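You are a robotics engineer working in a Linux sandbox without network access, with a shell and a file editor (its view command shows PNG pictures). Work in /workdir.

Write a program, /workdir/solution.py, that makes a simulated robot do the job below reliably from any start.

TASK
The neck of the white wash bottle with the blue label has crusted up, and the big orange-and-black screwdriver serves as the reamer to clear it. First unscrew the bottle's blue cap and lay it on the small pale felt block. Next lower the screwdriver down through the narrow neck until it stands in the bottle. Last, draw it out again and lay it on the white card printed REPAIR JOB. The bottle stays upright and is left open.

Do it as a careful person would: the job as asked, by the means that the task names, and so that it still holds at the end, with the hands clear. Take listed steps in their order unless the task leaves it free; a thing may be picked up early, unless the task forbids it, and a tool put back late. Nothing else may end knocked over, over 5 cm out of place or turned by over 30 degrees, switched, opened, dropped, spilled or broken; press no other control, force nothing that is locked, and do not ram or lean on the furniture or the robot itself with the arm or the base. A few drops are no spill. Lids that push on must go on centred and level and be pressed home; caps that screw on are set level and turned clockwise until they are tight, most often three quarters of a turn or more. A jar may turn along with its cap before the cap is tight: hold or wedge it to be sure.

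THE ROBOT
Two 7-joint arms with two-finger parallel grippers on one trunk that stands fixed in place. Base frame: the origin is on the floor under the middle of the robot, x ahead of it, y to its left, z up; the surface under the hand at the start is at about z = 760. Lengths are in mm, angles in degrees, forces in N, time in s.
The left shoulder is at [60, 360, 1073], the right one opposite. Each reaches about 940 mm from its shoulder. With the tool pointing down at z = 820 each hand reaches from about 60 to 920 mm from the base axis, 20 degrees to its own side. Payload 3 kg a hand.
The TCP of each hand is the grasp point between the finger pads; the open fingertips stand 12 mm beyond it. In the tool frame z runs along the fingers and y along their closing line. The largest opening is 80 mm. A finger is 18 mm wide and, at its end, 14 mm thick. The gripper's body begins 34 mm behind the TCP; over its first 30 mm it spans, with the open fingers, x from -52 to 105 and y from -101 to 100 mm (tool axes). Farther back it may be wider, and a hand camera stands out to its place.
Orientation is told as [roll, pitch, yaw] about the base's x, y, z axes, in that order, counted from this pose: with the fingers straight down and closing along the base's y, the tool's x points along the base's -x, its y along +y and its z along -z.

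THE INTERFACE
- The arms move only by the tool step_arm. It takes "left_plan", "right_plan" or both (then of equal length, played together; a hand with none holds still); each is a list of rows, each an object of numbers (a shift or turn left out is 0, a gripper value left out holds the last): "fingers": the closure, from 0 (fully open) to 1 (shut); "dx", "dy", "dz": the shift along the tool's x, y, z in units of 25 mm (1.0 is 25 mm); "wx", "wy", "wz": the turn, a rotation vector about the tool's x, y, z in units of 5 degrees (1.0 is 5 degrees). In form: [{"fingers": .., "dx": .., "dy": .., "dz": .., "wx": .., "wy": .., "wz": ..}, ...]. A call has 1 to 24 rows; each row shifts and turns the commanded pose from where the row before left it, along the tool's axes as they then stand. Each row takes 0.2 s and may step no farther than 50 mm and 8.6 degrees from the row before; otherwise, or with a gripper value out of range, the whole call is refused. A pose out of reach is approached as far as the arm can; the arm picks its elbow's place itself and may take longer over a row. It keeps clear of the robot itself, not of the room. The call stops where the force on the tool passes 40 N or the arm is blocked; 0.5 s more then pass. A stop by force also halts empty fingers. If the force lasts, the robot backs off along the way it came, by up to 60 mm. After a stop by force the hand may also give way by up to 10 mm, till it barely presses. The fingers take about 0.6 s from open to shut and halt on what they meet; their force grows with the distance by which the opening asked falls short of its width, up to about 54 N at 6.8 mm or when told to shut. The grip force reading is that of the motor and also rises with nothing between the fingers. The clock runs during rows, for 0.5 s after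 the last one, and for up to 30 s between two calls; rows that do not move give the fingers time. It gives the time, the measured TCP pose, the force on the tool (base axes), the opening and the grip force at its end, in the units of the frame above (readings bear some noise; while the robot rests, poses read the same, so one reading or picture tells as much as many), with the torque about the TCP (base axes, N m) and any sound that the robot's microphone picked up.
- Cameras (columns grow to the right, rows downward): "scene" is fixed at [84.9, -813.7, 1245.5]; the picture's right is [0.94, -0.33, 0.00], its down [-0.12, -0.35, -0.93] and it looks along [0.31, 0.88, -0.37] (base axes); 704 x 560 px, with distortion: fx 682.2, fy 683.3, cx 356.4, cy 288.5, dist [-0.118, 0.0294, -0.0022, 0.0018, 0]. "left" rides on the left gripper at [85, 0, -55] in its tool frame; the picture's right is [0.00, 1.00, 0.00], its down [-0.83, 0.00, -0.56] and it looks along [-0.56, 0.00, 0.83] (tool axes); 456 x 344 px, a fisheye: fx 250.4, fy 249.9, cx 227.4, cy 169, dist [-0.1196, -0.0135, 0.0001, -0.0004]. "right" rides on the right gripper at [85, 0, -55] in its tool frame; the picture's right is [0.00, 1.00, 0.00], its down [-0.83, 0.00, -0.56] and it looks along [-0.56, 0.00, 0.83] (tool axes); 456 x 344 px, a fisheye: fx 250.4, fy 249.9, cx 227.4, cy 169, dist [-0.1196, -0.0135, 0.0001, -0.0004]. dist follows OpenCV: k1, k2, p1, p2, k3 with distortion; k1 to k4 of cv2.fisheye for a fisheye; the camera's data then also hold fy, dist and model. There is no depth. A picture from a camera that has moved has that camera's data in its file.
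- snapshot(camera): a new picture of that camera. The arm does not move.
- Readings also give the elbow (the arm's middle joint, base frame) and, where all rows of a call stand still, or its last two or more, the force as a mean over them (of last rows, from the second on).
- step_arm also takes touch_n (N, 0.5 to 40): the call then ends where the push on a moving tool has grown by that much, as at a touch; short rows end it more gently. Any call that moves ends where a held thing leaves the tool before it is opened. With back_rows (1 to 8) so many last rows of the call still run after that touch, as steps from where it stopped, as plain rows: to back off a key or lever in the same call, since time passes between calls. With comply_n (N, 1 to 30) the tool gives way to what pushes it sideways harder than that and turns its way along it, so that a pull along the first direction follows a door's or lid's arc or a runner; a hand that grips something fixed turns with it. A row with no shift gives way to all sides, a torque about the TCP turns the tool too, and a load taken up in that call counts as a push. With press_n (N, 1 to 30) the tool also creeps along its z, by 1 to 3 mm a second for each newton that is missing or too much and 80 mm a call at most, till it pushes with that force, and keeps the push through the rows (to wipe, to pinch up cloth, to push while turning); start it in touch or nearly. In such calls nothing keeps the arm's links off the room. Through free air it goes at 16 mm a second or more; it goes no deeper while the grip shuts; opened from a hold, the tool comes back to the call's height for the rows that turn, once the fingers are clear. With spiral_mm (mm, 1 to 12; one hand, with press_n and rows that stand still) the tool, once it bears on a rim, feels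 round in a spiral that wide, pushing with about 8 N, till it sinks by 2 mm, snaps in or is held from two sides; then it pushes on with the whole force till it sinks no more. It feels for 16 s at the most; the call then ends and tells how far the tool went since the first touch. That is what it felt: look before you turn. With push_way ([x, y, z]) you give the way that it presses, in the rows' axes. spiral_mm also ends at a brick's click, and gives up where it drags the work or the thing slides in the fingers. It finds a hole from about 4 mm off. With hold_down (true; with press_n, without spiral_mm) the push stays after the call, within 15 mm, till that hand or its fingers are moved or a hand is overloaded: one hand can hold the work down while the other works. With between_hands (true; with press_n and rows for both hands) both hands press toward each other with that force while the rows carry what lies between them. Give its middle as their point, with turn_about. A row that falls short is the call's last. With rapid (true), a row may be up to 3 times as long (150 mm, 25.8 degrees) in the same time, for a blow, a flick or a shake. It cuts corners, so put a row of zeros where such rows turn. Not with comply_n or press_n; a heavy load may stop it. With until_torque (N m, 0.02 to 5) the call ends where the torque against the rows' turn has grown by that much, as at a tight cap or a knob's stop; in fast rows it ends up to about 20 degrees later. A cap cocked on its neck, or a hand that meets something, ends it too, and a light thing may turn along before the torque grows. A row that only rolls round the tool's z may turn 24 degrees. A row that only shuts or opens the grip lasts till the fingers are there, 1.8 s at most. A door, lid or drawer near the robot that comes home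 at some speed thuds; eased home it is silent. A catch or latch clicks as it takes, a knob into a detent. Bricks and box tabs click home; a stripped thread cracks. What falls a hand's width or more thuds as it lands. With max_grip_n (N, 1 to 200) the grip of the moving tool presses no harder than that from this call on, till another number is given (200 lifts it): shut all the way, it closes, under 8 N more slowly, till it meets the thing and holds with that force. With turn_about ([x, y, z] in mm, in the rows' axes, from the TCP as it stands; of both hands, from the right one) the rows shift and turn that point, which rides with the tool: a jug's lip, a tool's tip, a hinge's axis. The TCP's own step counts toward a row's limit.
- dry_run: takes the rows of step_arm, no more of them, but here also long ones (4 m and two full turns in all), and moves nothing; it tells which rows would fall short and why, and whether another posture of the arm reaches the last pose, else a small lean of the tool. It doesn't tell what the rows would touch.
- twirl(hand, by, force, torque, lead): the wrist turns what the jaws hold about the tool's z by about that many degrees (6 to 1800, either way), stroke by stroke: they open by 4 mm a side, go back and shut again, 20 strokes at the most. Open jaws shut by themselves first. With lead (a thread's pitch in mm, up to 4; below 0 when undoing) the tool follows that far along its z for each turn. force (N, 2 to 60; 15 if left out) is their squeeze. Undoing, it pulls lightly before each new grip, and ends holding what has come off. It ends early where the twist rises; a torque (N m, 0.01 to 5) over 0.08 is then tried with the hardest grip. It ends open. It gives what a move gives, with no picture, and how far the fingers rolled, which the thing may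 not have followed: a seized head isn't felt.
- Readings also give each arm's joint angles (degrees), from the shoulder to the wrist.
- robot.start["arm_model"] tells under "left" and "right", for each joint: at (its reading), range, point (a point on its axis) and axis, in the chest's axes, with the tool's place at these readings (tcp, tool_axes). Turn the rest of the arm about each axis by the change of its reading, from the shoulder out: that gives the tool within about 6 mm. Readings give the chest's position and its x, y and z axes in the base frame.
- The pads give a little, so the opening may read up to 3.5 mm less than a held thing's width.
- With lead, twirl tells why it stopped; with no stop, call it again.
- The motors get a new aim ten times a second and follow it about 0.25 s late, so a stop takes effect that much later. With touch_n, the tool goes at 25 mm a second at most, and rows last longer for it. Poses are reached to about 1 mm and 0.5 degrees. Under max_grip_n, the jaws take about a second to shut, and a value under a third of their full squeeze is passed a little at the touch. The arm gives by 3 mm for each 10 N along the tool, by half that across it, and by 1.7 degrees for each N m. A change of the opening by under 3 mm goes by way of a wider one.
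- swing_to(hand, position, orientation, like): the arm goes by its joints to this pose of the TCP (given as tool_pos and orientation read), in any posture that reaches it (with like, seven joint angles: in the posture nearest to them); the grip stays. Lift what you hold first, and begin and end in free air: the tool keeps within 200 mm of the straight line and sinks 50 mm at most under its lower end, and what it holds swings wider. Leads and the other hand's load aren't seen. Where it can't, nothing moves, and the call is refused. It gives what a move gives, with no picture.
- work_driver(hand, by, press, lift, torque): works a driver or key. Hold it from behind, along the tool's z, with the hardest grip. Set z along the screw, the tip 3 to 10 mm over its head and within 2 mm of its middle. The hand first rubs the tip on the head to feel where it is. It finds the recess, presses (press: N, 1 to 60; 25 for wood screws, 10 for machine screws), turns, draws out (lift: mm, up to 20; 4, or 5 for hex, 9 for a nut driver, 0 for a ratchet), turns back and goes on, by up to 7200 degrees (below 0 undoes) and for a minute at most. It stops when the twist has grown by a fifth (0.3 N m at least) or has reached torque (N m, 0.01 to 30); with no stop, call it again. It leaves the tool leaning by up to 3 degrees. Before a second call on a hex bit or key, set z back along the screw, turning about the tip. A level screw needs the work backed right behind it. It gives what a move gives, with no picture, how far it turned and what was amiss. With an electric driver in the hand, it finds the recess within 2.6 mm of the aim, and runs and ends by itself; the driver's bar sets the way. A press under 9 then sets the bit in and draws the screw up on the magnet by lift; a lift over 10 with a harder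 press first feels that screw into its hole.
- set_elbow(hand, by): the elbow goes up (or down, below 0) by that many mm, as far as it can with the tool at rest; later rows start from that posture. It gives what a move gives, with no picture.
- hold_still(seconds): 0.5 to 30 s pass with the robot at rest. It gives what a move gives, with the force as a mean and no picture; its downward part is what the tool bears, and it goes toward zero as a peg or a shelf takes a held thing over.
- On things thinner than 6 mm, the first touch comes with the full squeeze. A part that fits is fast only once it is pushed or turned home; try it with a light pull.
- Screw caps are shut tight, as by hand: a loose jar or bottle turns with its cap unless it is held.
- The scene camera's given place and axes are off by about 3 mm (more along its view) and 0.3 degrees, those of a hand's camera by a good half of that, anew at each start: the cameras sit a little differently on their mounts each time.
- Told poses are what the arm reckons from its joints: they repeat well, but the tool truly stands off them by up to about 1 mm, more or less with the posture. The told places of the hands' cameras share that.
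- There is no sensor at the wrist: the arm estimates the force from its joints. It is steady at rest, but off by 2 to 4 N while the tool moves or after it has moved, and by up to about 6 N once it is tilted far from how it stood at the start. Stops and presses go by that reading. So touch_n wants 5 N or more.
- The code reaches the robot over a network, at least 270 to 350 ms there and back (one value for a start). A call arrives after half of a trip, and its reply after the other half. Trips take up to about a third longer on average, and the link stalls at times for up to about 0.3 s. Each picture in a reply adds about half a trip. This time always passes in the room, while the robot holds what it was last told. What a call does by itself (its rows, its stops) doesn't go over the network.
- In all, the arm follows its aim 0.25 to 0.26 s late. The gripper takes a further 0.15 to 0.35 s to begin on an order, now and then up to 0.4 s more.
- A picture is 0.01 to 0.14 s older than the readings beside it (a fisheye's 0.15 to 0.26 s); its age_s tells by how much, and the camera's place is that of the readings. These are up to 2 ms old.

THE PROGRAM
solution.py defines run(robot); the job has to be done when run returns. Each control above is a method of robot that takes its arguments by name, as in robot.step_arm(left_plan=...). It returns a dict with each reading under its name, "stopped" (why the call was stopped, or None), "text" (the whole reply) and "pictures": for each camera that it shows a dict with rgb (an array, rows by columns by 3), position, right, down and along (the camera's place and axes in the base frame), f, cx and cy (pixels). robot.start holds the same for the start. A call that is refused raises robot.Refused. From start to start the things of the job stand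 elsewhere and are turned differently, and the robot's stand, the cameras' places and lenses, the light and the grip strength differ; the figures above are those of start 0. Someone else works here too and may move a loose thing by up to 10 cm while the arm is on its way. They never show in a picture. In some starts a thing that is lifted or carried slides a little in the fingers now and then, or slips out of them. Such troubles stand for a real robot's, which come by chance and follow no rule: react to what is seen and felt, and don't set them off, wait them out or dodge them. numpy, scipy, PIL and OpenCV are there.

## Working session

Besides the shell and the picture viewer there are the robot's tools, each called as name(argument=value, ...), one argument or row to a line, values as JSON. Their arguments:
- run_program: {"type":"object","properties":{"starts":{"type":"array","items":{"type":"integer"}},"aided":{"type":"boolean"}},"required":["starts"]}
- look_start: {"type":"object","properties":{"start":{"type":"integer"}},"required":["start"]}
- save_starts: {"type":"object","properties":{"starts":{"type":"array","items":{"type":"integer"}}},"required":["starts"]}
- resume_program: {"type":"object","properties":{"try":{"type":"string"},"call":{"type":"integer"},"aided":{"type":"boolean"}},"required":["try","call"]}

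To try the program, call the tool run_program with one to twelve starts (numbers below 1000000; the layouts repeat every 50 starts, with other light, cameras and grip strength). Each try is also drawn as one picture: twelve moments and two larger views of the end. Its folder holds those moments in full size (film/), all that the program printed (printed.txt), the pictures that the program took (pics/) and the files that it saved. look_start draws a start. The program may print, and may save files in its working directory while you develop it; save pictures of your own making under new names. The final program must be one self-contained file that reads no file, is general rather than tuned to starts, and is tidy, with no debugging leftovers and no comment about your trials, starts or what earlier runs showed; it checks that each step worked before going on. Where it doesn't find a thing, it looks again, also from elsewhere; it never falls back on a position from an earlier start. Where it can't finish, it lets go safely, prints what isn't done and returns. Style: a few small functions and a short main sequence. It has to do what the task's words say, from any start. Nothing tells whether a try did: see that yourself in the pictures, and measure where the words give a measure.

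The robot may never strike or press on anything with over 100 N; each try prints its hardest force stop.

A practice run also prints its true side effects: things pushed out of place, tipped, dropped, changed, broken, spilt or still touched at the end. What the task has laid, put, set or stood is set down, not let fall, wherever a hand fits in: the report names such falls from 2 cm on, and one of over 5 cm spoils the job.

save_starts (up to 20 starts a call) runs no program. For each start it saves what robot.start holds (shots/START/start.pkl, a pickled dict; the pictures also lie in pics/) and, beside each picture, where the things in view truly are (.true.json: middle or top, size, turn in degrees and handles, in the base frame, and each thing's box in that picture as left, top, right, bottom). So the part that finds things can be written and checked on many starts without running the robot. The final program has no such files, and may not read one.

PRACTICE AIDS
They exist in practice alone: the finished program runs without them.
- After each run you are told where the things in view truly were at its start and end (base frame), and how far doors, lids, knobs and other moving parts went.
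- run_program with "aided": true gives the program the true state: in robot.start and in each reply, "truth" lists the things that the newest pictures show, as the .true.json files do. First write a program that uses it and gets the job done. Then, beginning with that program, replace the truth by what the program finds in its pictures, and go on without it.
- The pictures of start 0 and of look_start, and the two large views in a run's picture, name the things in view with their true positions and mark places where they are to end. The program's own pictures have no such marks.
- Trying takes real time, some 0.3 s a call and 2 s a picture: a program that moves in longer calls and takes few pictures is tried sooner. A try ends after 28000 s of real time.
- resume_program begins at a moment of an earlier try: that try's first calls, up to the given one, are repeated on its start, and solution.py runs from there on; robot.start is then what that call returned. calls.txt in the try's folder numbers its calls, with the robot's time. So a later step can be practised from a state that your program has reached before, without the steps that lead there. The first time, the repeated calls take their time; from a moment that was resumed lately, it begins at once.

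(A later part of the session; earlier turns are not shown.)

```bash
cd /workdir && cat src/d_arm.py
```

```text
# ---------------------------------------------------------------- planning

class Mishap(Exception):
    """A step did not go as planned; it may be tried again."""


class Load(namedtuple("Load", "name hold")):
    """A thing between the fingers; hold is its pose in the tool's frame."""

    @property
    def width(self):
        return 2 * np.interp(inverse(self.hold)[2, 3], *np.array(OUTLINES[self.name]).T)


Plan = namedtuple("Plan", "cost planner choice route postures")
TALLEST = 925.0  # swings pass above everything that may stand on the bench
SPAN = 56  # how far the fingers open round the cap and the screwdriver
HAND_BALLS = box_balls(HAND)


def routes_to(contacts, entry, hover, leave):
    """A route is four tool poses joined by straight lines: entry, hover, contact and exit."""
    offsets = np.stack(np.broadcast_arrays(entry, hover, 0 * place(contacts), leave), -2)
    return pose(offsets) @ contacts[..., None, :, :]


def waypoints(routes):
    thirds = np.arange(3)[:, None] / 3 * np.diff(place(routes), axis=-2)[..., None, :]
    steps = (pose(thirds) @ routes[..., :-1, None, :, :]).reshape(routes.shape[:-3] + (-1, 4, 4))
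    return np.concatenate([steps, routes[..., -1:, :, :]], -3)


def subdivide(postures, step):
    """The postures after the first one, with more between them to keep the steps short."""
    return np.vstack([np.linspace(a, b, int(abs(b - a).max() / step) + 2)[1:]
                      for a, b in zip(postures, postures[1:])])


def crowding(gap):
    return np.where(gap < 3, np.inf, 0.05 * np.maximum(14 - gap, 0) ** 2)


class Planner:
    """Finds moves for one arm that keep clear of the things and of the other arm.

    The fingers and the load may come close to the thing named by onto. The other arm is taken
    to be in the posture beside, or else parked.
    """

    def __init__(self, arm, opening, load=None, onto=None, beside=None, floor=BENCH):
        self.arm, self.chain, self.load, self.onto, self.floor = arm, arm.chain, load, onto, floor
        self.fingers = box_balls(fingers(opening))
        (tool,), (links,) = arm.other.chain.links([arm.other.rest if beside is None else beside])
        self.other = [(HAND + fingers(80), tool),
                      (np.c_[links[:, :3], 0 * links[:, :3], links[:, 3] + 10], pose())]

    def gap(self, points, radii=0, dip=0, ignoring=None):
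        """How far each row of balls stays from everything, with the floor lowered by dip."""
        absent = (ignoring, self.load and self.load.name, "card")
        solids = [(BOXES.get(name) or OUTLINES[name], at)
                  for name, at in self.arm.cell.things.items() if name not in absent]
        gaps = [distance(*solid, points) for solid in solids + self.other]
        return (np.min(gaps + [points[..., 2] - self.floor + dip], 0) - radii).min(-1)

    def hand_gap(self, tools):
        parts = [(HAND_BALLS, 0, None), (self.fingers, 11, self.onto)]
        parts += [(round_balls(*self.load), 25, self.onto)] if self.load else []
        gaps = [self.gap(carry(tools, balls[:, :3]), balls[:, 3], *rest) for balls, *rest in parts]
        lowest = carry(tools, self.fingers[:, :3])[..., 2].min(-1)
        return np.where(lowest < BENCH + 3, -1, np.min(gaps, 0))

    def link_gap(self, postures, dip=0):
        links = self.chain.links(postures)[1]
        return self.gap(links[..., :3], links[..., 3] + 6, dip)

    def plans(self, routes, costs):
        """Yield plans for those of the routes that the arm can take, the better ones first."""
        reach = length(place(routes[:, 2]) - 207 * axis(routes[:, 2]) - self.chain.points[1])
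        rough = costs + np.where(reach > 810, np.inf, np.maximum(reach - 700, 0) / 30)
        live = np.isfinite(rough)
        rough[live] += crowding(self.hand_gap(routes[live, 2]))
        order = np.argsort(rough)[:min(np.isfinite(rough).sum(), 240)]
        for first in range(0, len(order), 24):
            batch = order[first:first + 24]
            stops = waypoints(routes[batch])
            postures, strain = self.follow(stops)
            totals = costs[batch] + crowding(self.hand_gap(stops).min(1)) + strain
            for i in np.argsort(totals)[:np.isfinite(totals).sum()]:
                yield Plan(totals[i], self, batch[i], routes[batch[i]], postures[i, ::3])

    def follow(self, stops, tries=14):
        """The easiest postures along each row of waypoints, and how hard they are."""
        seeds = RNG.uniform((-90, -30, -70, 60, -150, 20, -170), (90, 60, 70, 160, 150, 150, 80),
                            (len(stops), tries, 7))
        seeds[:, 0], seeds[:, 1] = self.arm.posture, self.arm.rest
        stops = np.repeat(stops, tries, 0)
        posture, _ = self.chain.solve(seeds.reshape(-1, 7), stops[:, 6], 25, relax=0.4)
        posture, _ = self.chain.solve(posture, stops[:, 0])
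        postures, fine = [], True
        for goals in stops.swapaxes(0, 1):
            posture, reached = self.chain.solve(posture, goals, 3)
            postures, fine = postures + [posture], fine & reached
        postures = np.stack(postures, 1)
        gaps = self.link_gap(postures.reshape(-1, 7)).reshape(len(stops), -1).min(1)
        strain = (crowding(gaps) + np.maximum(60 - gaps, 0) / 40
                  + crowding(self.chain.leeway(postures).min(1))
                  + length(postures[:, 0] - self.arm.posture) / 150
                  + length((postures[:, 6] - self.arm.rest) * (1, 1, 1, 0, 0.5, 0, 0)) / 100
                  + abs(np.diff(postures, axis=1)).max((1, 2)) / 15)
        strain = np.where(fine, strain, np.inf).reshape(-1, tries)
        return postures[strain.argmin(1) + tries * np.arange(len(strain))], strain.min(1)

    def way(self, goal):
        """Postures to swing through, from the present one to the goal."""
        ends, rest = np.array([self.arm.posture, goal]), self.arm.rest
        raised, _ = self.chain.solve(ends, shift(z=120) @ self.chain.forward(ends)[0], 10)
        ways = [[], [raised[0]], [raised[1]], list(raised), [rest], [raised[0], rest],
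                [rest, raised[1]], [raised[0], rest, raised[1]]]
        detours = (raised.mean(0) + rest) / 2 + RNG.normal(0, 35, (60, 7))
        ways += [[via] for via in np.clip(detours, self.chain.low + 10, self.chain.high - 10)]
        ways = sorted(([ends[0], *way, goal] for way in ways),
                      key=lambda way: length(np.diff(way, axis=0)).sum())

        def gaps(postures):
            return np.minimum(self.hand_gap(self.chain.forward(postures)[0]),
                              self.link_gap(postures, 50))

        at_ends = gaps(ends) - 3
        for way in ways:
            postures = subdivide(way, 3)
            wanted = (at_ends + length(postures[:, None] - ends) / 2).min(1)
            if (gaps(postures) >= np.minimum(wanted, 25)).all():
                return subdivide(way, 70)
        raise Mishap(f"there is no clear way for the {self.arm.name} arm")

    def viewpoints(self, targets, far, tilts, bearing=0, ignoring=None):
        """Yield plans that give the camera, tilted from straight down, a view of the targets."""
        yaw, tilt, back = combinations(range(0, 360, 20), tilts, (far, 1.2 * far))
        cameras = pose(np.mean(targets, 0)) @ turn(z=yaw + bearing) @ turn(y=tilt) @ DOWN
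        cameras = cameras @ shift(z=-back)
        share = np.linspace(0.1, 1, 30)[:, None, None]
        rays = share * place(cameras)[:, None, None] + (1 - share) * np.array(targets)
        hidden = self.gap(rays.reshape(len(rays), -1, 3), ignoring=ignoring) < 4
        costs = 3 * np.sin(np.radians(yaw)) ** 2 + abs(abs(tilt) - abs(tilts[0])) / 10 + back / 50
        tools = cameras @ inverse(SIGHT)
        costs[hidden | (place(tools)[:, 2] < TALLEST + 40)] = np.inf
        return self.plans(routes_to(tools, 0, 0, 0), costs)


def cheapest(plans, what):
    plans = [plan for plan in plans if plan]
    if not plans:
        raise Mishap(f"there is no way to {what}")
    return min(plans, key=lambda plan: plan[0])


# ---------------------------------------------------------------- the robot

class Arm:
    def __init__(self, cell, name):
        self.cell, self.name, start = cell, name, cell.robot.start
        self.chain = Chain(start["arm_model"][name], np.array(start["chest position"]))
        self.rest = np.array([-15, -25, 0, 115, 0, 85, 0.0])
        self.load, self.way_out = None, []

    @property
    def other(self):
        return next(arm for arm in self.cell.arms if arm is not self)

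    @property
    def pose(self):
        rotation = Rotation.from_euler("xyz", self.read("orientation"), degrees=True).as_matrix()
        return pose(self.read("tool_pos"), rotation) @ DOWN

    @property
    def posture(self):
        return self.read("joint angles")

    @property
    def opening(self):
        return float(self.read("gripper_width"))

    def read(self, what):
        return np.array(self.cell.reading[f"{self.name}_{what}"], float)

    def look(self):
        picture = self.cell.robot.snapshot(camera=self.name)["pictures"][self.name]
        keep(self, picture)  # DEV
        return View(picture)

    def command(self, rows, **options):
        for first in range(0, len(rows), 24):
            plan = {f"{self.name}_plan": rows[first:first + 24]}
            self.cell.reading = self.cell.robot.step_arm(**plan, **options)
            if self.cell.reading["stopped"]:
                break
        return self.cell.reading["stopped"]

    def slide(self, goal, step=30, **options):
        """Move the tool in a straight line; with touch_n, tell whether it touched something."""
        change = inverse(self.pose) @ goal
        spin = rotation_vector(change)
        if length(place(change)) < 0.8 and length(spin) < 0.4:
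            return False
        count = int(max(length(place(change)) / step, length(spin) / 6)) + 1
        rows = [np.r_[place(change) @ turn(*spin * k / count)[:3, :3] / 25, spin / 5] / count
                for k in range(count)]
        keys = ("dx", "dy", "dz", "wx", "wy", "wz")
        stopped = self.command([dict(zip(keys, map(float, row))) for row in rows], **options)
        miss = inverse(self.pose) @ goal
        log('slide', self, goal, miss, stopped)  # DEV
        self.check_load()
        if stopped and "touch_n" in options:
            return True
        if stopped or length(place(miss)) > 5 or length(rotation_vector(miss)) > 2.5:
            raise Mishap(f"the {self.name} hand fell short: {stopped or 'out of reach'}")
        return False

    def swing(self, goal):
        if abs(goal - self.posture).max() < 3:
            return
        planner = Planner(self, self.opening, self.load, beside=self.other.posture, floor=TALLEST)
        for posture in planner.way(goal):
            tool = self.chain.forward([posture])[0][0]
            angles = Rotation.from_matrix((tool @ DOWN)[:3, :3]).as_euler("xyz", degrees=True)
            self.cell.reading = self.cell.robot.swing_to(
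                hand=self.name, position=place(tool).tolist(), orientation=angles.tolist(),
                like=posture.tolist())
            log('swing', self, tool, posture, self.cell.reading["stopped"])  # DEV
            self.check_load()
            if self.cell.reading["stopped"]:
                raise Mishap(f"the {self.name} arm stopped: {self.cell.reading['stopped']}")

    def enter(self, plan):
        log('enter', self, plan)  # DEV
        self.leave()
        self.swing(plan.postures[0])
        self.way_out = [plan.route[0]]

    def leave(self):
        while self.way_out:
            self.slide(self.way_out.pop())

    def park(self):
        self.leave()
        if abs(self.posture - self.rest).max() > 12:
            self.swing(self.rest)

    def open(self, opening):
        self.load = None
        if abs(self.opening - opening) > 3:
            self.command([{"fingers": 1 - opening / 80}])

    def holds(self, width):
        return 0.8 * width - 3.6 < self.opening < width + 7

    def grip(self, width, force):
        opening = self.opening
        self.command([{"fingers": 1}], max_grip_n=force)
        log('grip', self.name, self.opening)  # DEV
        if not self.holds(width):
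            self.open(opening)
            raise Mishap(f"the {self.name} hand did not get its grip")

    def check_load(self):
        if self.load and not self.holds(self.load.width):
            name, self.load = self.load.name, None
            raise Mishap(f"the {name} slipped out of the {self.name} hand")


class Cell:
    """The robot, and what is known of the things round it."""

    def __init__(self, robot):
        self.robot, self.reading = robot, robot.start
        self.things, self.states, self.last = {"stand": pose()}, {}, {}
        self.arms = [Arm(self, "left"), Arm(self, "right")]

    def carrier(self, name):
        return next((arm for arm in self.arms if arm.load and arm.load.name == name), None)

    def note(self, name, at, state):
        self.things[name], self.last[name], self.states[name] = at, at, state

    def forget(self, name):
        self.things.pop(name, None)
        self.states.pop(name, None)

    def view_of(self, spot, far, tilts):
        """A picture of a spot from the hand that is better placed for it."""
        plan = cheapest([next(Planner(arm, 80, arm.load).viewpoints([spot], far, tilts), None)
                         for arm in self.arms], "look at the bench")
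        arm = plan.planner.arm
        arm.other.park()
        arm.enter(plan)
        return arm.look()

    def search(self, names, spots, low, high, far, tilts):
        """Look at spot after spot until all the named things are found in the region."""
        views = []
        for spot in spots:
            try:
                views.append(self.view_of(spot, far, tilts))
            except Mishap as mishap:
                log('search', mishap)  # DEV
                continue
            found = [recognise(name, views, low, high) for name in names]
            for name, fit in zip(names, found):
                if fit:
                    self.note(name, *fit)
            if all(name in self.things for name in names):
                return
        raise Mishap("cannot find: " + ", ".join(n for n in names if n not in self.things))

    def need(self, *names):
        """Search for those of the things whose place is not known."""
        if "bath" not in self.things:
            spots = [(x, y, 880) for y in (200, 0, 400) for x in (590, 830, 700)]
            self.search(["bath"], spots, (380, -250), (1050, 450), 360, (-15, -30, -45))
        names = [name for name in names if name not in self.things and not self.carrier(name)]
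        if not names:
            return
        bath = place(self.things["bath"])
        rounds = [[bath + (x, y, 15) for y in ys] for x, ys in (
            (-210, (260, 70, -100, -290)), (-250, (440, 340, 165, -15, -195, -385)),
            (-120, (430, 160, -130, -420)), (110, (300, 0, -300)))]
        if len(names) == 1 and names[0] in self.last:
            last = place(self.last[names[0]])
            rounds = [sorted(spots, key=lambda spot: length(spot - last)) for spots in rounds]
        self.search(names, sum(rounds, []), bath - (330, 620, 0), bath + (240, 620, 0), 320,
                    (-10, -25, 10, -40))

    def confirm(self, name, view):
        """Find a thing again near its last place; forget it if it is not there."""
        last = self.last[name]
        fit = recognise(name, [view], place(last) - 130, place(last) + 130, last)
        if not fit:
            self.forget(name)
            raise Mishap(f"the {name} is not to be seen where it was")
        self.note(name, *fit)
```

```bash
cd /workdir && cat src/e_job.py
```

```text
# ---------------------------------------------------------------- ways to take and to put things

Ways = namedtuple("Ways", "routes costs holds")
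CAP_FOOT, NOSE_ON_RIM = 145, 157  # heights over the bench, of the cap and of the screwdriver
TWIRL_HOLD = DOWN @ shift(z=-14.5)


def level(vectors):
    flat = vectors * (1, 1, 0)
    return flat / length(flat)[..., None]


def bottle_holds(cell):
    """Ways to steady the bottle from the side, with the hand's camera on top."""
    yaw, height, pitch = combinations(range(-120, 121, 10), (62, 54, 70), (2, 6))
    tools = pose(place(cell.things["bottle"])) @ shift(z=height) @ turn(z=yaw + 180)
    tools = tools @ turn(y=-90 - pitch) @ shift(z=-6)
    back = -level(axis(tools))
    return Ways(routes_to(tools, 130 * back + 165 * UP, 55 * back, 55 * back),
                pitch / 3 + abs(height - 60) / 10, None)


def cap_twirls(cell):
    cap = pose(place(cell.things["bottle"]) + CAP_FOOT * UP) @ turn(z=np.arange(0, 360, 15))
    return Ways(routes_to(cap @ inverse(TWIRL_HOLD), 110 * UP, 60 * UP, 70 * UP),
                np.zeros(len(cap)), None)


def cap_grasps(cell):
    yaw, lean = combinations(range(0, 360, 15), (0, 12, -12))
    holds = turn(y=lean) @ TWIRL_HOLD @ shift(z=-abs(lean) / 8)
    tools = pose(place(cell.things["cap"])) @ turn(z=yaw) @ inverse(holds)
    return Ways(routes_to(tools, 185 * UP, 70 * UP, 185 * UP), abs(lean) / 6, holds)


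def cap_puts(cell, hold):
    yaw, lean, along = combinations(range(0, 360, 15), (0, 7, -7, 14, -14), (0, 8, -8))
    caps = cell.things["block"] @ shift(along, 0, 25 + 16 * np.sin(np.radians(abs(lean))))
    tools = caps @ turn(z=yaw) @ turn(y=lean) @ inverse(hold)
    return Ways(routes_to(tools, 170 * UP, 75 * UP, 90 * UP), abs(lean) / 4 + abs(along) / 4, None)


def driver_holds(along, pitch, depth=0):
    """The screwdriver in the tool: the gripped point on its axis, and its angle from the tool's z."""
    near_bottle = np.maximum(along + abs(pitch) - 70, 0) / 3
    costs = np.where(along < 0, abs(along + 50) / 12 + near_bottle, 6 + along / 30)
    costs = costs + abs(abs(pitch) - 75) / 20 + (pitch < 0) + depth / 3
    return shift(z=depth) @ turn(y=pitch) @ shift(z=-along), costs


def driver_grasps(cell):
    if cell.states["driver"] == "standing":
        along, pitch, spin = combinations((-50, -62, -40), (75, 90, 60, -90, -75), range(0, 360, 15))
        holds, costs = driver_holds(along, pitch)
        tools = cell.things["driver"] @ turn(z=spin) @ inverse(holds)
        back = -level(axis(tools))
        return Ways(routes_to(tools, 80 * back + 70 * UP, 50 * back, 135 * UP), costs, holds)
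    pitches = [side * pitch for side in (1, -1) for pitch in range(40, 121, 10)]
    along, pitch, roll, aside, depth = combinations(
        (*range(-80, -19, 10), 15, 35, 55, 75), pitches, (0, 7, -7), (0, 5, -5), (1, 5))
    holds, costs = driver_holds(along, pitch, depth)
    spin = roll + 180 * (pitch < 0)
    tools = facing(cell.things["driver"], 1e6 * UP) @ turn(z=spin) @ inverse(holds)
    return Ways(routes_to(tools @ shift(y=aside), 190 * UP, 80 * UP, 190 * UP),
                costs + abs(roll) / 8, holds)


def driver_stands(cell, hold):
    drivers = pose(place(cell.things["bottle"]) + NOSE_ON_RIM * UP) @ turn(z=np.arange(0, 360, 15))
    tools = drivers @ DOWN @ inverse(hold)
    return Ways(routes_to(tools, 165 * UP, 122 * UP, -50 * level(axis(tools))),
                np.zeros(len(tools)), None)


def driver_puts(cell, hold):
    yaw, roll, along, aside = combinations(range(0, 360, 15), (0, 180), (18, 0), (0, 12, -12))
    drivers = cell.things["card"] @ turn(z=yaw) @ shift(along, aside, 2) @ LYING @ turn(z=roll)
    across = abs(np.sin(np.radians(yaw)))
    return Ways(routes_to(drivers @ inverse(hold), 190 * UP, 80 * UP, 100 * UP),
                4 * across + (18 - along) * (0.1 + across) / 2 + abs(aside) / 6, None)


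def driver_shifts(cell, hold):
    """Ways to lay the screwdriver on a free part of the bench, where its handle can be gripped."""
    x, y, yaw, roll = combinations(range(-120, 121, 30), range(-200, 201, 40),
                                   range(-90, 91, 30), (180 * (hold[0, 2] < 0),))
    last = cell.last["driver"]
    heading = np.degrees(np.arctan2(last[1, 2], last[0, 2]))
    drivers = shift(last[0, 3] + x, last[1, 3] + y, BENCH) @ turn(z=heading + yaw) @ LYING
    drivers = drivers @ turn(z=180)
    balls = round_balls("driver", pose())
    points = carry(drivers, balls[:, :3])
    planner = Planner(cell.arms[0], SPAN, Load("driver", hold))
    gaps = np.min([planner.gap(points, balls[:, 3], 100),
                   distance(BOXES["card"], cell.things["card"], points).min(1) - 16,
                   points[:, :11, 0].min(1) - (cell.things["bath"][0, 3] - 300),
                   Planner(cell.arms[0], SPAN, Load("driver", driver_holds(-50, 80)[0])).hand_gap(
                       drivers @ inverse(driver_holds(-50, 80)[0]))], 0)
    return Ways(routes_to(drivers @ turn(z=roll) @ inverse(hold), 190 * UP, 50 * UP, 100 * UP),
                np.where(gaps > 11, np.hypot(x, y) / 60 + abs(yaw) / 60, np.inf), None)


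PUTS = {"block": cap_puts, "bottle": driver_stands, "card": driver_puts, "bench": driver_shifts}


def put_plans(arm, load, onto):
    onto = "bench" if onto == "bottle" and load.width < 20 else onto
    return Planner(arm, SPAN, load, onto).plans(*PUTS[onto](arm.cell, load.hold)[:2])


def plan_pick(cell, name, grasps, onto):
    """The best way for either hand to pick a thing up so that it can then put it in its place."""
    ways, options = grasps(cell), []
    for arm in cell.arms:
        tried = []
        for plan in Planner(arm, SPAN).plans(ways.routes, ways.costs):
            hold = ways.holds[plan.choice]
            if not any(np.allclose(hold, other) for other in tried):
                tried.append(hold)
                put = next(put_plans(arm, Load(name, hold), onto), None)
                options.append(put and (plan.cost + put.cost, plan))
            if len(tried) >= (2 if any(options) else 12):
                break
    return cheapest(options, f"pick up the {name}")[1]


def plan_unscrewing(cell):
    """Plans for one hand to steady the bottle and for the other to twirl the cap."""
    holds, twirls, options = bottle_holds(cell), cap_twirls(cell), []
    for twirler in cell.arms:
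        put = next(put_plans(twirler, Load("cap", TWIRL_HOLD), "block"), None)
        in_the_way = np.maximum(-holds.routes[:, 2, 1, 2] * np.sign(twirler.chain.points[1, 1]), 0)
        plans = Planner(twirler.other, 80).plans(holds.routes, holds.costs + 4 * in_the_way)
        for hold in islice(plans, 20 if put else 0):
            if Planner(twirler, 40, beside=hold.postures[2]).hand_gap(twirls.routes[:, 2]).min() > 3:
                twirl = next(Planner(twirler, SPAN, beside=hold.postures[2]).plans(*twirls[:2]), None)
                if twirl:
                    options.append((put.cost + hold.cost + twirl.cost, hold, twirl))
                    break
    return cheapest(options, "unscrew the cap")[1:]


def renewed(plan, ways):
    """The plan's route after a new look, if it is still much the same and still clear."""
    route = ways.routes[plan.choice]
    change = inverse(plan.route[2]) @ route[2]
    if length(place(change)) > 12 or length(rotation_vector(change)) > 12:
        raise Mishap("a thing has moved")
    if plan.planner.hand_gap(waypoints(route)).min() < -0.5:
        raise Mishap("a thing is in the hand's way")
    return route


# ---------------------------------------------------------------- the job

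def approach(plan, name, ways):
    """Go down to the plan's hover pose, looking at the thing on the way; return the route."""
    arm = plan.planner.arm
    arm.enter(plan)
    for _ in range(2):
        arm.cell.confirm(name, arm.look())
        route = renewed(plan, ways())
        arm.slide(route[1])
    return route


def lower(arm, route, early):
    """Lower the load until it rests, which may be so much early, then let go and draw back."""
    arm.way_out.append(route[1])
    touched = (arm.slide(shift(z=6) @ route[2], 5, touch_n=6)
               or arm.slide(shift(z=-6) @ route[2], 1.2, touch_n=5))
    height = place(arm.pose)[2] - place(route[2])[2]
    log('lower', arm.name, touched, height)  # DEV
    if not touched or height > early:
        raise Mishap(f"the {arm.load.name} did not come to rest where it should")
    name, at = arm.load.name, arm.pose @ arm.load.hold
    arm.open(SPAN)
    arm.cell.note(name, at, "let go")
    arm.way_out[1:] = []
    arm.slide(route[3])


def lift(arm, route, name, hold, force):
    arm.way_out.append(route[1])
    arm.slide(route[2], 20)
    arm.grip(Load(name, hold).width, force)
    arm.load, arm.way_out = Load(name, hold), [route[3]]
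    arm.cell.forget(name)
    arm.leave()


def pick_up(cell, name, grasps, onto, force):
    """The arm that carries the thing, after picking it up from the bench if none does."""
    cell.need(name, onto)
    if not cell.carrier(name):
        plan = plan_pick(cell, name, grasps, onto)
        arm = plan.planner.arm
        arm.other.park()
        arm.open(SPAN)
        route = approach(plan, name, lambda: grasps(cell))
        lift(arm, route, name, grasps(cell).holds[plan.choice], force)
    return cell.carrier(name)


def unscrew_cap(cell):
    cell.need("bottle", "block", "driver", "card")
    if cell.states["bottle"] == "open":
        return
    hold, twirl = plan_unscrewing(cell)
    holder, twirler = hold.planner.arm, twirl.planner.arm
    twirler.park()
    holder.open(80)
    holder.enter(hold)
    cell.confirm("bottle", holder.look())
    holder.slide(renewed(hold, bottle_holds(cell))[1])
    twirler.open(SPAN)
    twirler.enter(twirl)
    cell.confirm("bottle", twirler.look())
    side = renewed(hold, bottle_holds(cell))
    holder.slide(side[1])
    holder.way_out.append(side[3])
    holder.slide(side[2], 12)
    holder.grip(60, 40)
    twirler.slide(renewed(twirl, cap_twirls(cell))[1])
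    cell.confirm("bottle", twirler.look())
    route = renewed(twirl, cap_twirls(cell))
    twirler.slide(route[1])
    twirler.slide(route[2], 15)
    twirler.grip(32, 40)
    cell.reading = cell.robot.twirl(hand=twirler.name, by=-900, force=40, lead=-3)
    log('twirl', cell.reading["text"][:300], twirler.opening)  # DEV
    twirler.way_out = [shift(z=70) @ twirler.pose]
    if "come off" not in cell.reading["text"]:
        raise Mishap("the cap has not come off")
    twirler.load = Load("cap", TWIRL_HOLD)
    cell.last["cap"], cell.states["bottle"] = cell.things["bottle"], "open"
    twirler.leave()
    holder.open(80)
    holder.leave()
    cell.confirm("bottle", twirler.look())
    if cell.states["bottle"] != "open":
        raise Mishap("the cap is still on the bottle")


def lay_cap(cell):
    cell.need("cap", "block", "bottle")
    if not cap_on_block(cell):
        arm = pick_up(cell, "cap", cap_grasps, "block", 40)
        plan = cheapest([next(put_plans(arm, arm.load, "block"), None)], "reach the block")
        arm.other.park()
        lower(arm, approach(plan, "block", lambda: cap_puts(cell, arm.load.hold)), 10)
        cell.confirm("cap", arm.look())
    if not cap_on_block(cell):
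        raise Mishap("the cap is not on the block")


def lies_within(cell, name, onto, reach):
    return bool((abs(place(inverse(cell.things[onto]) @ cell.things[name])[:2]) < reach).all())


def cap_on_block(cell):
    return cell.states.get("cap") == "on block" and lies_within(cell, "cap", "block", (22, 12))


def watch_neck(arm, plan, route):
    """A plan for the other hand's camera to see the neck and the handle, from beside the arm."""
    neck = place(arm.cell.things["bottle"]) + 150 * UP
    bearing = np.degrees(np.arctan2(route[1, 1], route[0, 1]))
    planner = Planner(arm.other, 80, beside=plan.postures[1])
    for view in islice(planner.viewpoints([neck, neck + 150 * UP], 250, (-55, 55, -45, 45, -65, 65),
                                          bearing, "bottle"), 5):
        around = Planner(arm, SPAN, plan.planner.load, "bottle", view.postures[0])
        if min(around.hand_gap(plan.route).min(), around.link_gap(plan.postures).min()) > 12:
            return view
    return None


def watched(plans, what):
    """The first of the plans that the other hand can watch, and the plan for watching."""
    for plan in islice(plans, 10):
        view = watch_neck(plan.planner.arm, plan, plan.route[2])
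        if view:
            return plan, view
    raise Mishap(f"there is no way to {what}")


def gauge_load(arm, view):
    """Measure how the screwdriver lies between the pads, where it can only slide and pivot."""
    look = LOOKS["driver"]["lying"]
    found, score = refine("driver", look, arm.pose @ arm.load.hold, [view], (6, 0, 6, 0, 7, 0),
                          arm.pose[:3, :3])
    log('gauge', arm, found, score)  # DEV
    if score > 0.35:
        arm.load = Load("driver", inverse(arm.pose) @ found)
    return score > 0.35


def confirm_standing(cell, view):
    """Check that the screwdriver stands in the bottle's neck, and note how."""
    cell.confirm("bottle", view)
    upright = pose(place(cell.things["bottle"]) + NOSE_ON_RIM * UP) @ DOWN
    found, score = refine("driver", LOOKS["driver"]["lying"], upright, [view], (0, 0, 2, 3, 3, 0))
    log('standing', found, score)  # DEV
    if score < 0.4:
        cell.forget("driver")
        raise Mishap("the screwdriver does not stand in the bottle")
    cell.note("driver", found, "standing")


def take_by_handle(cell):
    """Pick the screwdriver up; if its handle is hemmed in, first move it by its shaft."""
    arm = pick_up(cell, "driver", driver_grasps, "bottle", 200)
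    if arm.load.width < 20:
        plan = cheapest([next(put_plans(arm, arm.load, "bench"), None)], "free the handle")
        arm.enter(plan)
        arm.slide(plan.route[1])
        lower(arm, plan.route, 15)
        cell.confirm("driver", arm.look())
        arm = pick_up(cell, "driver", driver_grasps, "bottle", 200)
    if arm.load.width < 20:
        raise Mishap("the screwdriver's handle is still hemmed in")
    return arm


def stand_driver(cell):
    arm = take_by_handle(cell)
    plan, watch = watched(put_plans(arm, arm.load, "bottle"), "lower the screwdriver")
    arm.other.park()
    arm.enter(plan)
    arm.other.enter(watch)
    for _ in range(2):
        view = arm.other.look()
        cell.confirm("bottle", view)
        if not gauge_load(arm, view):
            raise Mishap("the screwdriver is not to be seen in the hand")
        route = renewed(plan, driver_stands(cell, arm.load.hold))
        arm.slide(route[1])
    lower(arm, route, 12)
    cell.reading = cell.robot.hold_still(seconds=1)
    confirm_standing(cell, arm.other.look())


def draw_driver(cell):
    plan = plan_pick(cell, "driver", driver_grasps, "card")
    arm = plan.planner.arm
    plan, watch = watched([plan], "draw the screwdriver out")
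    arm.other.park()
    arm.open(SPAN)
    arm.enter(plan)
    arm.other.enter(watch)
    for _ in range(2):
        confirm_standing(cell, arm.other.look())
        route = renewed(plan, driver_grasps(cell))
        arm.slide(route[1])
    lift(arm, route, "driver", driver_grasps(cell).holds[plan.choice], 200)
    view = arm.other.look()
    cell.confirm("bottle", view)
    gauge_load(arm, view)


def driver_on_card(cell):
    return cell.states.get("driver") == "lying" and lies_within(cell, "driver", "card", (45, 28))


def lay_driver(cell):
    cell.need("driver", "card", "bottle")
    if cell.states.get("driver") == "standing":
        draw_driver(cell)
    if not driver_on_card(cell):
        arm = pick_up(cell, "driver", driver_grasps, "card", 200)
        plan = cheapest([next(put_plans(arm, arm.load, "card"), None)], "reach the card")
        arm.other.park()
        lower(arm, approach(plan, "card", lambda: driver_puts(cell, arm.load.hold)), 15)
        view = arm.look()
        cell.confirm("driver", view)
        cell.confirm("card", view)
    if not driver_on_card(cell):
        raise Mishap("the screwdriver is not on the card")


def back_off(cell):
    """Let go of whatever is gripped but not carried, and draw both hands into free air."""
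    for arm in sorted(cell.arms, key=lambda arm: -place(arm.pose)[2]):
        if not arm.load:
            arm.open(80 if arm.opening > 50 else SPAN)
        arm.leave()


def attempt(cell, step, tries=6):
    for _ in range(tries):
        try:
            back_off(cell)
            step(cell)
            return True
        except (Mishap, cell.robot.Refused) as mishap:
            print(f"{step.__name__}: {mishap}")
    return False


def run(robot):
    cell = Cell(robot)
    for step in (unscrew_cap, lay_cap, stand_driver, lay_driver):
        log('step', step.__name__, cell.reading["t"])  # DEV
        if not attempt(cell, step):
            print("Not done:", step.__name__)
            break
    for arm in cell.arms:
        arm.park()
    log('end', cell.reading["t"])  # DEV
```

```bash
cd /workdir && cat src/b_vision.py
```

```text
# ---------------------------------------------------------------- what things look like

BLUE, ORANGE, DARK, PURPLE, FELT, PAPER, PRINT = range(7)

# A look is a set of marks: pairs of points between which a colour feature must drop.
Look = namedtuple("Look", "marks rest yaws least")


def edge(feature, points, outward, gaps=(1.5, 4)):
    points, outward = np.broadcast_arrays(np.array(points, float), np.array(outward, float))
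    return np.vstack([np.c_[points - g * outward, points + g * outward, [feature] * len(points)]
                      for g in gaps])


def line(feature, points, across):
    points = np.array(points, float)
    return np.vstack([np.c_[points, points + side * np.array(across), [feature] * len(points)]
                      for side in (-1, 1)])


def rectangle(feature, x, y, z, gaps, middle=(0, 0)):
    sides = [(np.c_[[s * x] * 6, np.linspace(-y, y, 8)[1:-1]], (s, 0, 0)) for s in (-1, 1)]
    sides += [(np.c_[np.linspace(-x, x, 8)[1:-1], [s * y] * 6], (0, s, 0)) for s in (-1, 1)]
    return np.vstack([edge(feature, np.c_[p + middle, [z] * 6], n, gaps) for p, n in sides])


def arc(start, end, count):
    angles = np.radians(np.linspace(start, end, count))
    return np.c_[np.cos(angles), np.sin(angles), 0 * angles]


def cap_marks(top, foot):
    far, near = arc(90, 270, 11), arc(-80, 80, 9)
    return np.vstack([edge(BLUE, 16 * far + top * UP, far), edge(BLUE, 16 * near + foot * UP, near)])


def collar_marks():
    near = arc(-90, 90, 13)
    band = 15 * near + 141.5 * UP
    return np.vstack([np.c_[band, band + step, [BLUE] * len(band)]
                      for step in (3 * near - 5 * UP, 5 * UP - 4 * near)])


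def driver_marks():
    sides = [(ORANGE, -94, 14.5), (ORANGE, -89, 15.5), (ORANGE, -20, 12.7), (ORANGE, -13, 12.7),
             (ORANGE, -6, 12.3), (DARK, -75, 16), (DARK, -55, 16), (DARK, -35, 14.5)]
    marks = [edge(f, [(0, s * r, z)], (0, s, 0)) for f, z, r in sides for s in (-1, 1)]
    marks += [edge(ORANGE, 12.7 * arc(-45, 45, 4) - 25 * UP, -UP),
              edge(ORANGE, 16 * arc(-50, 50, 4) - 85 * UP, UP),
              line(DARK, [(0, 0, z) for z in (40, 70, 92, 98)], (0, 7, 0))]
    return np.vstack(marks)


LIDS = np.vstack([rectangle(BLUE, 52, 88, 126, (3, 8)),
                  rectangle(PURPLE, 62, 103, 81, (3, 8), (-3, 270))])
CARD = np.vstack([rectangle(PAPER, 63.5, 38, 2, (2, 5)),
                  line(PRINT, [(x, 24, 2) for x in range(-45, 46, 6)], (0, 10, 0))])
LYING = shift(z=13) @ turn(y=93)
LOOKS = {
    "bath": {"shut": Look(LIDS, pose(), [0], 0.55)},
    "bottle": {"shut": Look(cap_marks(161, 140), pose(), [0], 0.5),
               "open": Look(collar_marks(), pose(), range(0, 360, 45), 0.5)},
    "cap": {"on bench": Look(cap_marks(16, 0), pose(), [0], 0.55),
            "on block": Look(cap_marks(16, 0), shift(z=25), [0], 0.55)},
    "block": {"lying": Look(rectangle(FELT, 30, 20, 25, (2, 4)), pose(), range(0, 180, 10), 0.5)},
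    "card": {"lying": Look(CARD, pose(), range(0, 360, 5), 0.6)},
    "driver": {"lying": Look(driver_marks(), LYING, range(0, 360, 6), 0.6)},
}


# ---------------------------------------------------------------- finding things in pictures

class View:
    """A hand camera's picture as colour features, each measured against the bench's colour."""

    def __init__(self, picture):
        self.picture, self.eye = picture, np.array(picture["position"], float)
        self.axes = np.array([picture[name] for name in ("right", "down", "along")]).T
        logs = np.log(cv2.GaussianBlur(picture["rgb"].astype(np.float32), (0, 0), 0.8) + 6)
        palm, middle = logs[-10:, 200:256].reshape(-1, 3), logs[60:230, 90:370].reshape(-1, 3)
        greys = np.vstack([palm, middle[np.ptp(middle - np.median(palm, 0), axis=1) < 0.25]])
        logs -= np.median(greys[greys[:, 1] >= np.median(greys[:, 1])], 0)
        red, green, blue = cv2.split(logs)
        warm, pink = red - blue, (red + blue) / 2 - green
        pale = (abs(warm) < 0.25) & (abs(pink) < 0.08) & (green > -0.9)
        self.features = np.vstack([
            np.clip(np.minimum(-warm / 0.6, (blue - green) / 0.35), 0, 1),
            np.clip((warm - 0.15) / 0.55, 0, 1),
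            -logs.max(2) / 0.4,
            np.clip((pink - 0.05) / 0.2, 0, 1),
            np.where(pale & (pink - 0.3 * warm < 0.035), (warm + 0.25 * green) / 0.05, np.nan),
            np.where(pale & (pink < 0.04), (pink - 0.5 * warm + 0.1 * green) / 0.04, np.nan),
            np.where(pale, -green / 0.25, np.nan)]).astype(np.float32)

    def pixels(self, points):
        picture = self.picture
        local = ((points - self.eye) @ self.axes).astype(np.float32)
        off_axis = np.hypot(local[..., 0], local[..., 1]) + 1e-6
        angle = np.arctan2(off_axis, local[..., 2])
        scale = angle * np.polyval([*picture["dist"][::-1], 1], angle ** 2) / off_axis
        u = local[..., 0] * scale * picture["f"] + picture["cx"] - 0.5
        v = local[..., 1] * scale * picture["fy"] + picture["cy"] - 0.5
        inside = (angle < 1.0) & (v > 0) & (v < 0.88 * len(picture["rgb"]))
        return np.where(inside, u, -9), v

    def read(self, points, feature):
        """The features at a 2-D array of points; NaN where the picture has nothing to tell."""
        u, v = self.pixels(points)
        v = v + feature * len(self.picture["rgb"])
        return cv2.remap(self.features, np.float32(u), np.float32(v), cv2.INTER_LINEAR,
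                         borderValue=np.nan)


def facing(poses, eye):
    """Round things' poses, spun about their axes till their x points toward the eye."""
    local = np.einsum("...ij,...i->...j", poses[..., :3, :3], eye - place(poses))
    return poses @ turn(z=np.degrees(np.arctan2(local[..., 1], local[..., 0])))


def contrast(inner, outer):
    return np.nan_to_num(np.clip(inner - outer, -0.5, 1))


def agreement(name, look, poses, views):
    """How well each pose explains the two views that show the thing best, from 0 to 1."""
    scores = []
    for view in views:
        seen = facing(poses, view.eye) if name in OUTLINES else poses
        ends = [view.read(carry(seen, look.marks[:, k:k + 3]), look.marks[:, 6]) for k in (0, 3)]
        scores.append(contrast(*ends).mean(1))
    return np.sort(scores, 0)[-2:].mean(0)


def refine(name, look, guess, views, spread=(4, 4, 0, 0, 0, 4), axes=np.eye(3)):
    """Best pose near the guess and its score; spread: shifts and turns, in the given axes."""
    frame, mean, spread = pose(place(guess), axes), np.zeros(6), np.array(spread, float)

    def moved(steps):
        return frame @ pose(steps[:, :3]) @ turn(*steps[:, 3:].T) @ inverse(frame) @ guess

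    for count in (1000, 400) + (200,) * 5:
        steps = mean + spread * RNG.standard_normal((count, 6))
        best = steps[np.argsort(-agreement(name, look, moved(steps), views))[:20]]
        mean, spread = best.mean(0), 1.4 * best.std(0)
    found = moved(mean[None])
    return found[0], agreement(name, look, found, views)[0]


def sweep(name, look, view, low, high, cell=3):
    """Likely poses of a thing at rest, from sliding its marks over a top view of a region."""
    rest = shift(z=BENCH) @ look.rest
    rest = facing(rest, 1e6 * UP) if name in OUTLINES else rest
    ends = carry(rest, look.marks[:, :6].reshape(-1, 3))
    pad = int(length(ends[:, :2]).max() / cell) + 2
    xs, ys = (np.arange(low[k] - pad * cell, high[k] + pad * cell, cell) for k in (0, 1))
    grid = np.stack(np.broadcast_arrays(xs[:, None], ys, ends[:, 2].mean()), -1)
    maps = {feature: view.read(grid, feature) for feature in set(look.marks[:, 6])}
    rows, columns = len(xs) - 2 * pad, len(ys) - 2 * pad
    scores = np.zeros((len(look.yaws), rows, columns), np.float32)
    for score, yaw in zip(scores, look.yaws):
        cells = np.rint(carry(turn(z=yaw), ends)[:, :2] / cell).astype(int) + pad
        for pair, feature in zip(cells.reshape(-1, 2, 2), look.marks[:, 6]):
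            score += contrast(*(maps[feature][i:i + rows, j:j + columns] for i, j in pair))
    best = scores.max(0)
    peaks = np.argwhere(best == cv2.dilate(best, np.ones((9, 9))))
    peaks = peaks[np.argsort(-best[tuple(peaks.T)])[:3]]
    return [shift(xs[i + pad], ys[j + pad]) @ turn(z=look.yaws[scores[:, i, j].argmax()]) @ rest
            for i, j in peaks]


def recognise(name, views, low, high, last=None):
    """The pose and state in which the views show a thing at rest in a region, or None."""
    fits = []
    for state, look in LOOKS[name].items():
        spread = (4, 4, 0, 0, 0, 4 * (len(look.yaws) > 8))
        for guess in [g for view in views[-2:] for g in sweep(name, look, view, low, high)]:
            fits.append((*refine(name, look, guess, views, spread), state))
    found, score, state = max(fits, key=lambda fit: fit[1])
    log('recognise', name, state, score, found, len(views))  # DEV
    if name == "block" and last is not None and found[0, :2] @ last[0, :2] < 0:
        found = found @ turn(z=180)
    return (found, state) if score >= LOOKS[name][state].least else None
```

```bash
cd /workdir && ls runs runs/009_start0 runs/009_start0/film runs/009_start0/pics | head -80; cat runs/009_start0/calls.txt | cut -c1-200 | tail -30; cat dev/plt.py; cat dev/vis.py
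```

```text
runs:
002_start1
004_start0
005_start13
006_start13
007_start13
008_start0
008_start1
008_start10
008_start11
008_start2
008_start3
008_start4
008_start5
008_start6
008_start7
008_start8
008_start9
009_start0
009_start13

runs/009_start0:
calls.txt
film
film.png
log.txt
pics
printed.txt
shots.pkl
solution.py

runs/009_start0/film:
00_0s.png
01_8s.png
02_13s.png
03_21s.png
04_30s.png
05_35s.png
06_48s.png
07_53s.png
08_59s.png
09_90s.png
10_96s.png
11_97s.png

runs/009_start0/pics:
000_left.json
000_left.png
000_right.json
000_right.png
000_scene.json
000_scene.png
003_left.json
003_left.png
006_left.json
006_left.png
009_left.json
009_left.png
013_left.json
013_left.png
018_left.json
018_left.png
026_right.json
026_right.png
033_right.json
033_right.png
045_right.json
045_right.png
5 7.9 s snapshot
6 13.2 s swing_to
7 13.6 s snapshot
8 21.2 s step_arm
9 22.8 s swing_to
10 23.2 s snapshot
11 30.3 s swing_to
12 32.6 s swing_to
13 35.0 s swing_to
14 35.3 s snapshot
15 37.9 s step_arm
16 39.3 s step_arm
17 41.8 s swing_to
18 43.9 s swing_to
19 46.0 s swing_to
20 46.4 s snapshot
21 47.8 s step_arm
22 49.7 s step_arm
23 51.6 s step_arm
24 52.8 s step_arm
25 53.2 s snapshot
26 54.6 s step_arm
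27 56.4 s step_arm
28 59.1 s step_arm
29 89.8 s twirl
30 91.2 s step_arm
31 92.7 s step_arm
32 94.0 s step_arm
33 96.2 s step_arm
34 96.6 s snapshot
import os; os.environ['OPENBLAS_NUM_THREADS']='1'; os.environ['OMP_NUM_THREADS']='1'
import sys,pickle,time; sys.path.insert(0,'/workdir/dev'); sys.path.insert(0,'/workdir')
from study import layout
import solution as S
from solution import *
import builtins; print=builtins.print
S.log=lambda *a:None
f=S._f
class Rb: pass
def make(s):
    r=Rb(); r.start=pickle.load(open(f'/workdir/shots/{s}/start.pkl','rb')); c=Cell(r); c.reading=dict(r.start)
    for a in c.arms: c.reading[a.name+'_joint angles']=a.rest
    T,X0,Y0=layout(s); at=lambda n:shift(*T[n]['centre'][:2],BENCH)@turn(z=T[n]['yaw'])
    c.note('bath',shift(X0,Y0,BENCH),'shut');c.note('bottle',pose(place(at('board wash bottle'))),'shut');c.note('block',at('felt polishing block'),'lying')
    c.note('card',at('index card'),'lying');c.note('driver',at('cross screwdriver')@LYING,'lying')
    return c
def d(p): return f"{f(p.planner.arm)} c{p.cost:.1f} g{p.planner.hand_gap(waypoints(p.route)).min():.0f}"
def dh(h): return f"(t{-(place(h)@axis(h)):.0f} p{np.degrees(np.arctan2(h[0,2],h[2,2])):.0f})"
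def whole(c):
    o=''
    try:
        h,t=plan_unscrewing(c); o+=f'hold {d(h)} az{np.degrees(np.arctan2(h.route[2,1,2],h.route[2,0,2])):.0f} tw {d(t)} '
        p=next(put_plans(t.planner.arm,Load('cap',TWIRL_HOLD),'block')); o+=f'put {d(p)} lean{np.degrees(np.arccos(-p.route[2,2,2].clip(-1,1))):.0f} '
    except Mishap as e: o+=f'!!{e} '
    c.note('cap',c.things['block']@shift(z=25),'on block')
    try:
        p=plan_pick(c,'driver',driver_grasps,'bottle'); hold=driver_grasps(c).holds[p.choice]; o+=f'| pick {d(p)}{dh(hold)} r{np.degrees(np.arcsin(p.route[2,2,1])):.0f} '
        arm=p.planner.arm
    except Mishap as e: o+=f'!!{e} '; arm=c.arms[0]; hold=turn(y=75)@shift(z=50)
    try:
        c.forget('driver'); p,w=watched(put_plans(arm,Load('driver',hold),'bottle'),'ins'); o+=f'ins {d(p)} w {d(w)} '
        c.reading[arm.name+'_joint angles']=p.postures[3]
        c.note('driver',pose(place(c.things['bottle'])+NOSE_ON_RIM*UP)@DOWN,'standing')
        p=plan_pick(c,'driver',driver_grasps,'card'); hold=driver_grasps(c).holds[p.choice]; o+=f'| draw {d(p)}{dh(hold)} '
        p,w=watched([p],'draw'); o+=f'w {d(w)} '
        p=next(put_plans(p.planner.arm,Load('driver',hold),'card')); o+=f'card {d(p)}'
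    except Mishap as e: o+=f'!!{e} '
    return o
if __name__=='__main__':
  for s in map(int,sys.argv[1:]):
    t0=time.time(); o=whole(make(s)); print(s,o,round(time.time()-t0),flush=True)
import numpy as np, cv2, pickle
from scipy.spatial.transform import Rotation as Rot
R0=np.diag([-1.,1,-1])
def rot(o): return Rot.from_euler('xyz',o,degrees=True).as_matrix()@R0
def project(pic,P):
    d=np.asarray(P,float)-pic['position']
    x,y,z=d@pic['right'],d@pic['down'],d@pic['along']; k=pic['dist']
    if pic['model']=='fisheye':
        r=np.hypot(x,y)+1e-9; t=np.arctan2(r,z); t2=t*t
        s=t*(1+t2*(k[0]+t2*(k[1]+t2*(k[2]+t2*k[3]))))/r; u,v=x*s,y*s; bad=t>1.2
    else:
        x,y=x/z,y/z; r2=x*x+y*y; s=1+r2*(k[0]+r2*(k[1]+r2*k[4]))
        u=x*s+2*k[2]*x*y+k[3]*(r2+2*x*x); v=y*s+k[2]*(r2+2*y*y)+2*k[3]*x*y; bad=(z<=0)|(r2>1)
    return np.where(bad[...,None],-99,np.stack([u*pic['f']+pic['cx'],v*pic['fy']+pic['cy']],-1))
def plane(pic,o,u,v,ur,vr,res=0.25,grid=10):
    a=np.arange(ur[0],ur[1],res);b=np.arange(vr[0],vr[1],res)
    P=np.array(o)+a[None,:,None]*np.array(u)+b[:,None,None]*np.array(v)
    m=project(pic,P).astype(np.float32)
    im=cv2.remap(pic['rgb'],m[...,0],m[...,1],cv2.INTER_CUBIC)
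    if grid:
        ov=im.copy()
        for g in range(int(np.ceil(ur[0]/grid))*grid,int(ur[1]),grid):
            x=int((g-ur[0])/res); cv2.line(ov,(x,0),(x,im.shape[0]),(255,0,0) if g==0 else (0,255,0),1)
            if g%(2*grid)==0: cv2.putText(im,str(g),(x+1,12),0,.4,(255,255,0));cv2.putText(ov,str(g),(x+1,12),0,.4,(255,255,0))
        for g in range(int(np.ceil(vr[0]/grid))*grid,int(vr[1]),grid):
            y=int((g-vr[0])/res); cv2.line(ov,(0,y),(im.shape[1],y),(255,0,0) if g==0 else (0,255,0),1)
            cv2.putText(im,str(g),(1,y-1),0,.4,(255,255,0));cv2.putText(ov,str(g),(1,y-1),0,.4,(255,255,0))
        im=cv2.addWeighted(im,.7,ov,.3,0)
    return im
def mosaic(ims,cols,fn):
    h=max(i.shape[0] for i in ims);w=max(i.shape[1] for i in ims)
    ims=[np.pad(i if i.ndim==3 else np.dstack([i]*3),((0,h-i.shape[0]+2),(0,w-i.shape[1]+2),(0,0))) for i in ims]
    while len(ims)%cols: ims.append(ims[0]*0)
    cv2.imwrite(fn,np.vstack([np.hstack(ims[i:i+cols]) for i in range(0,len(ims),cols)]).astype(np.uint8)[...,::-1])
```

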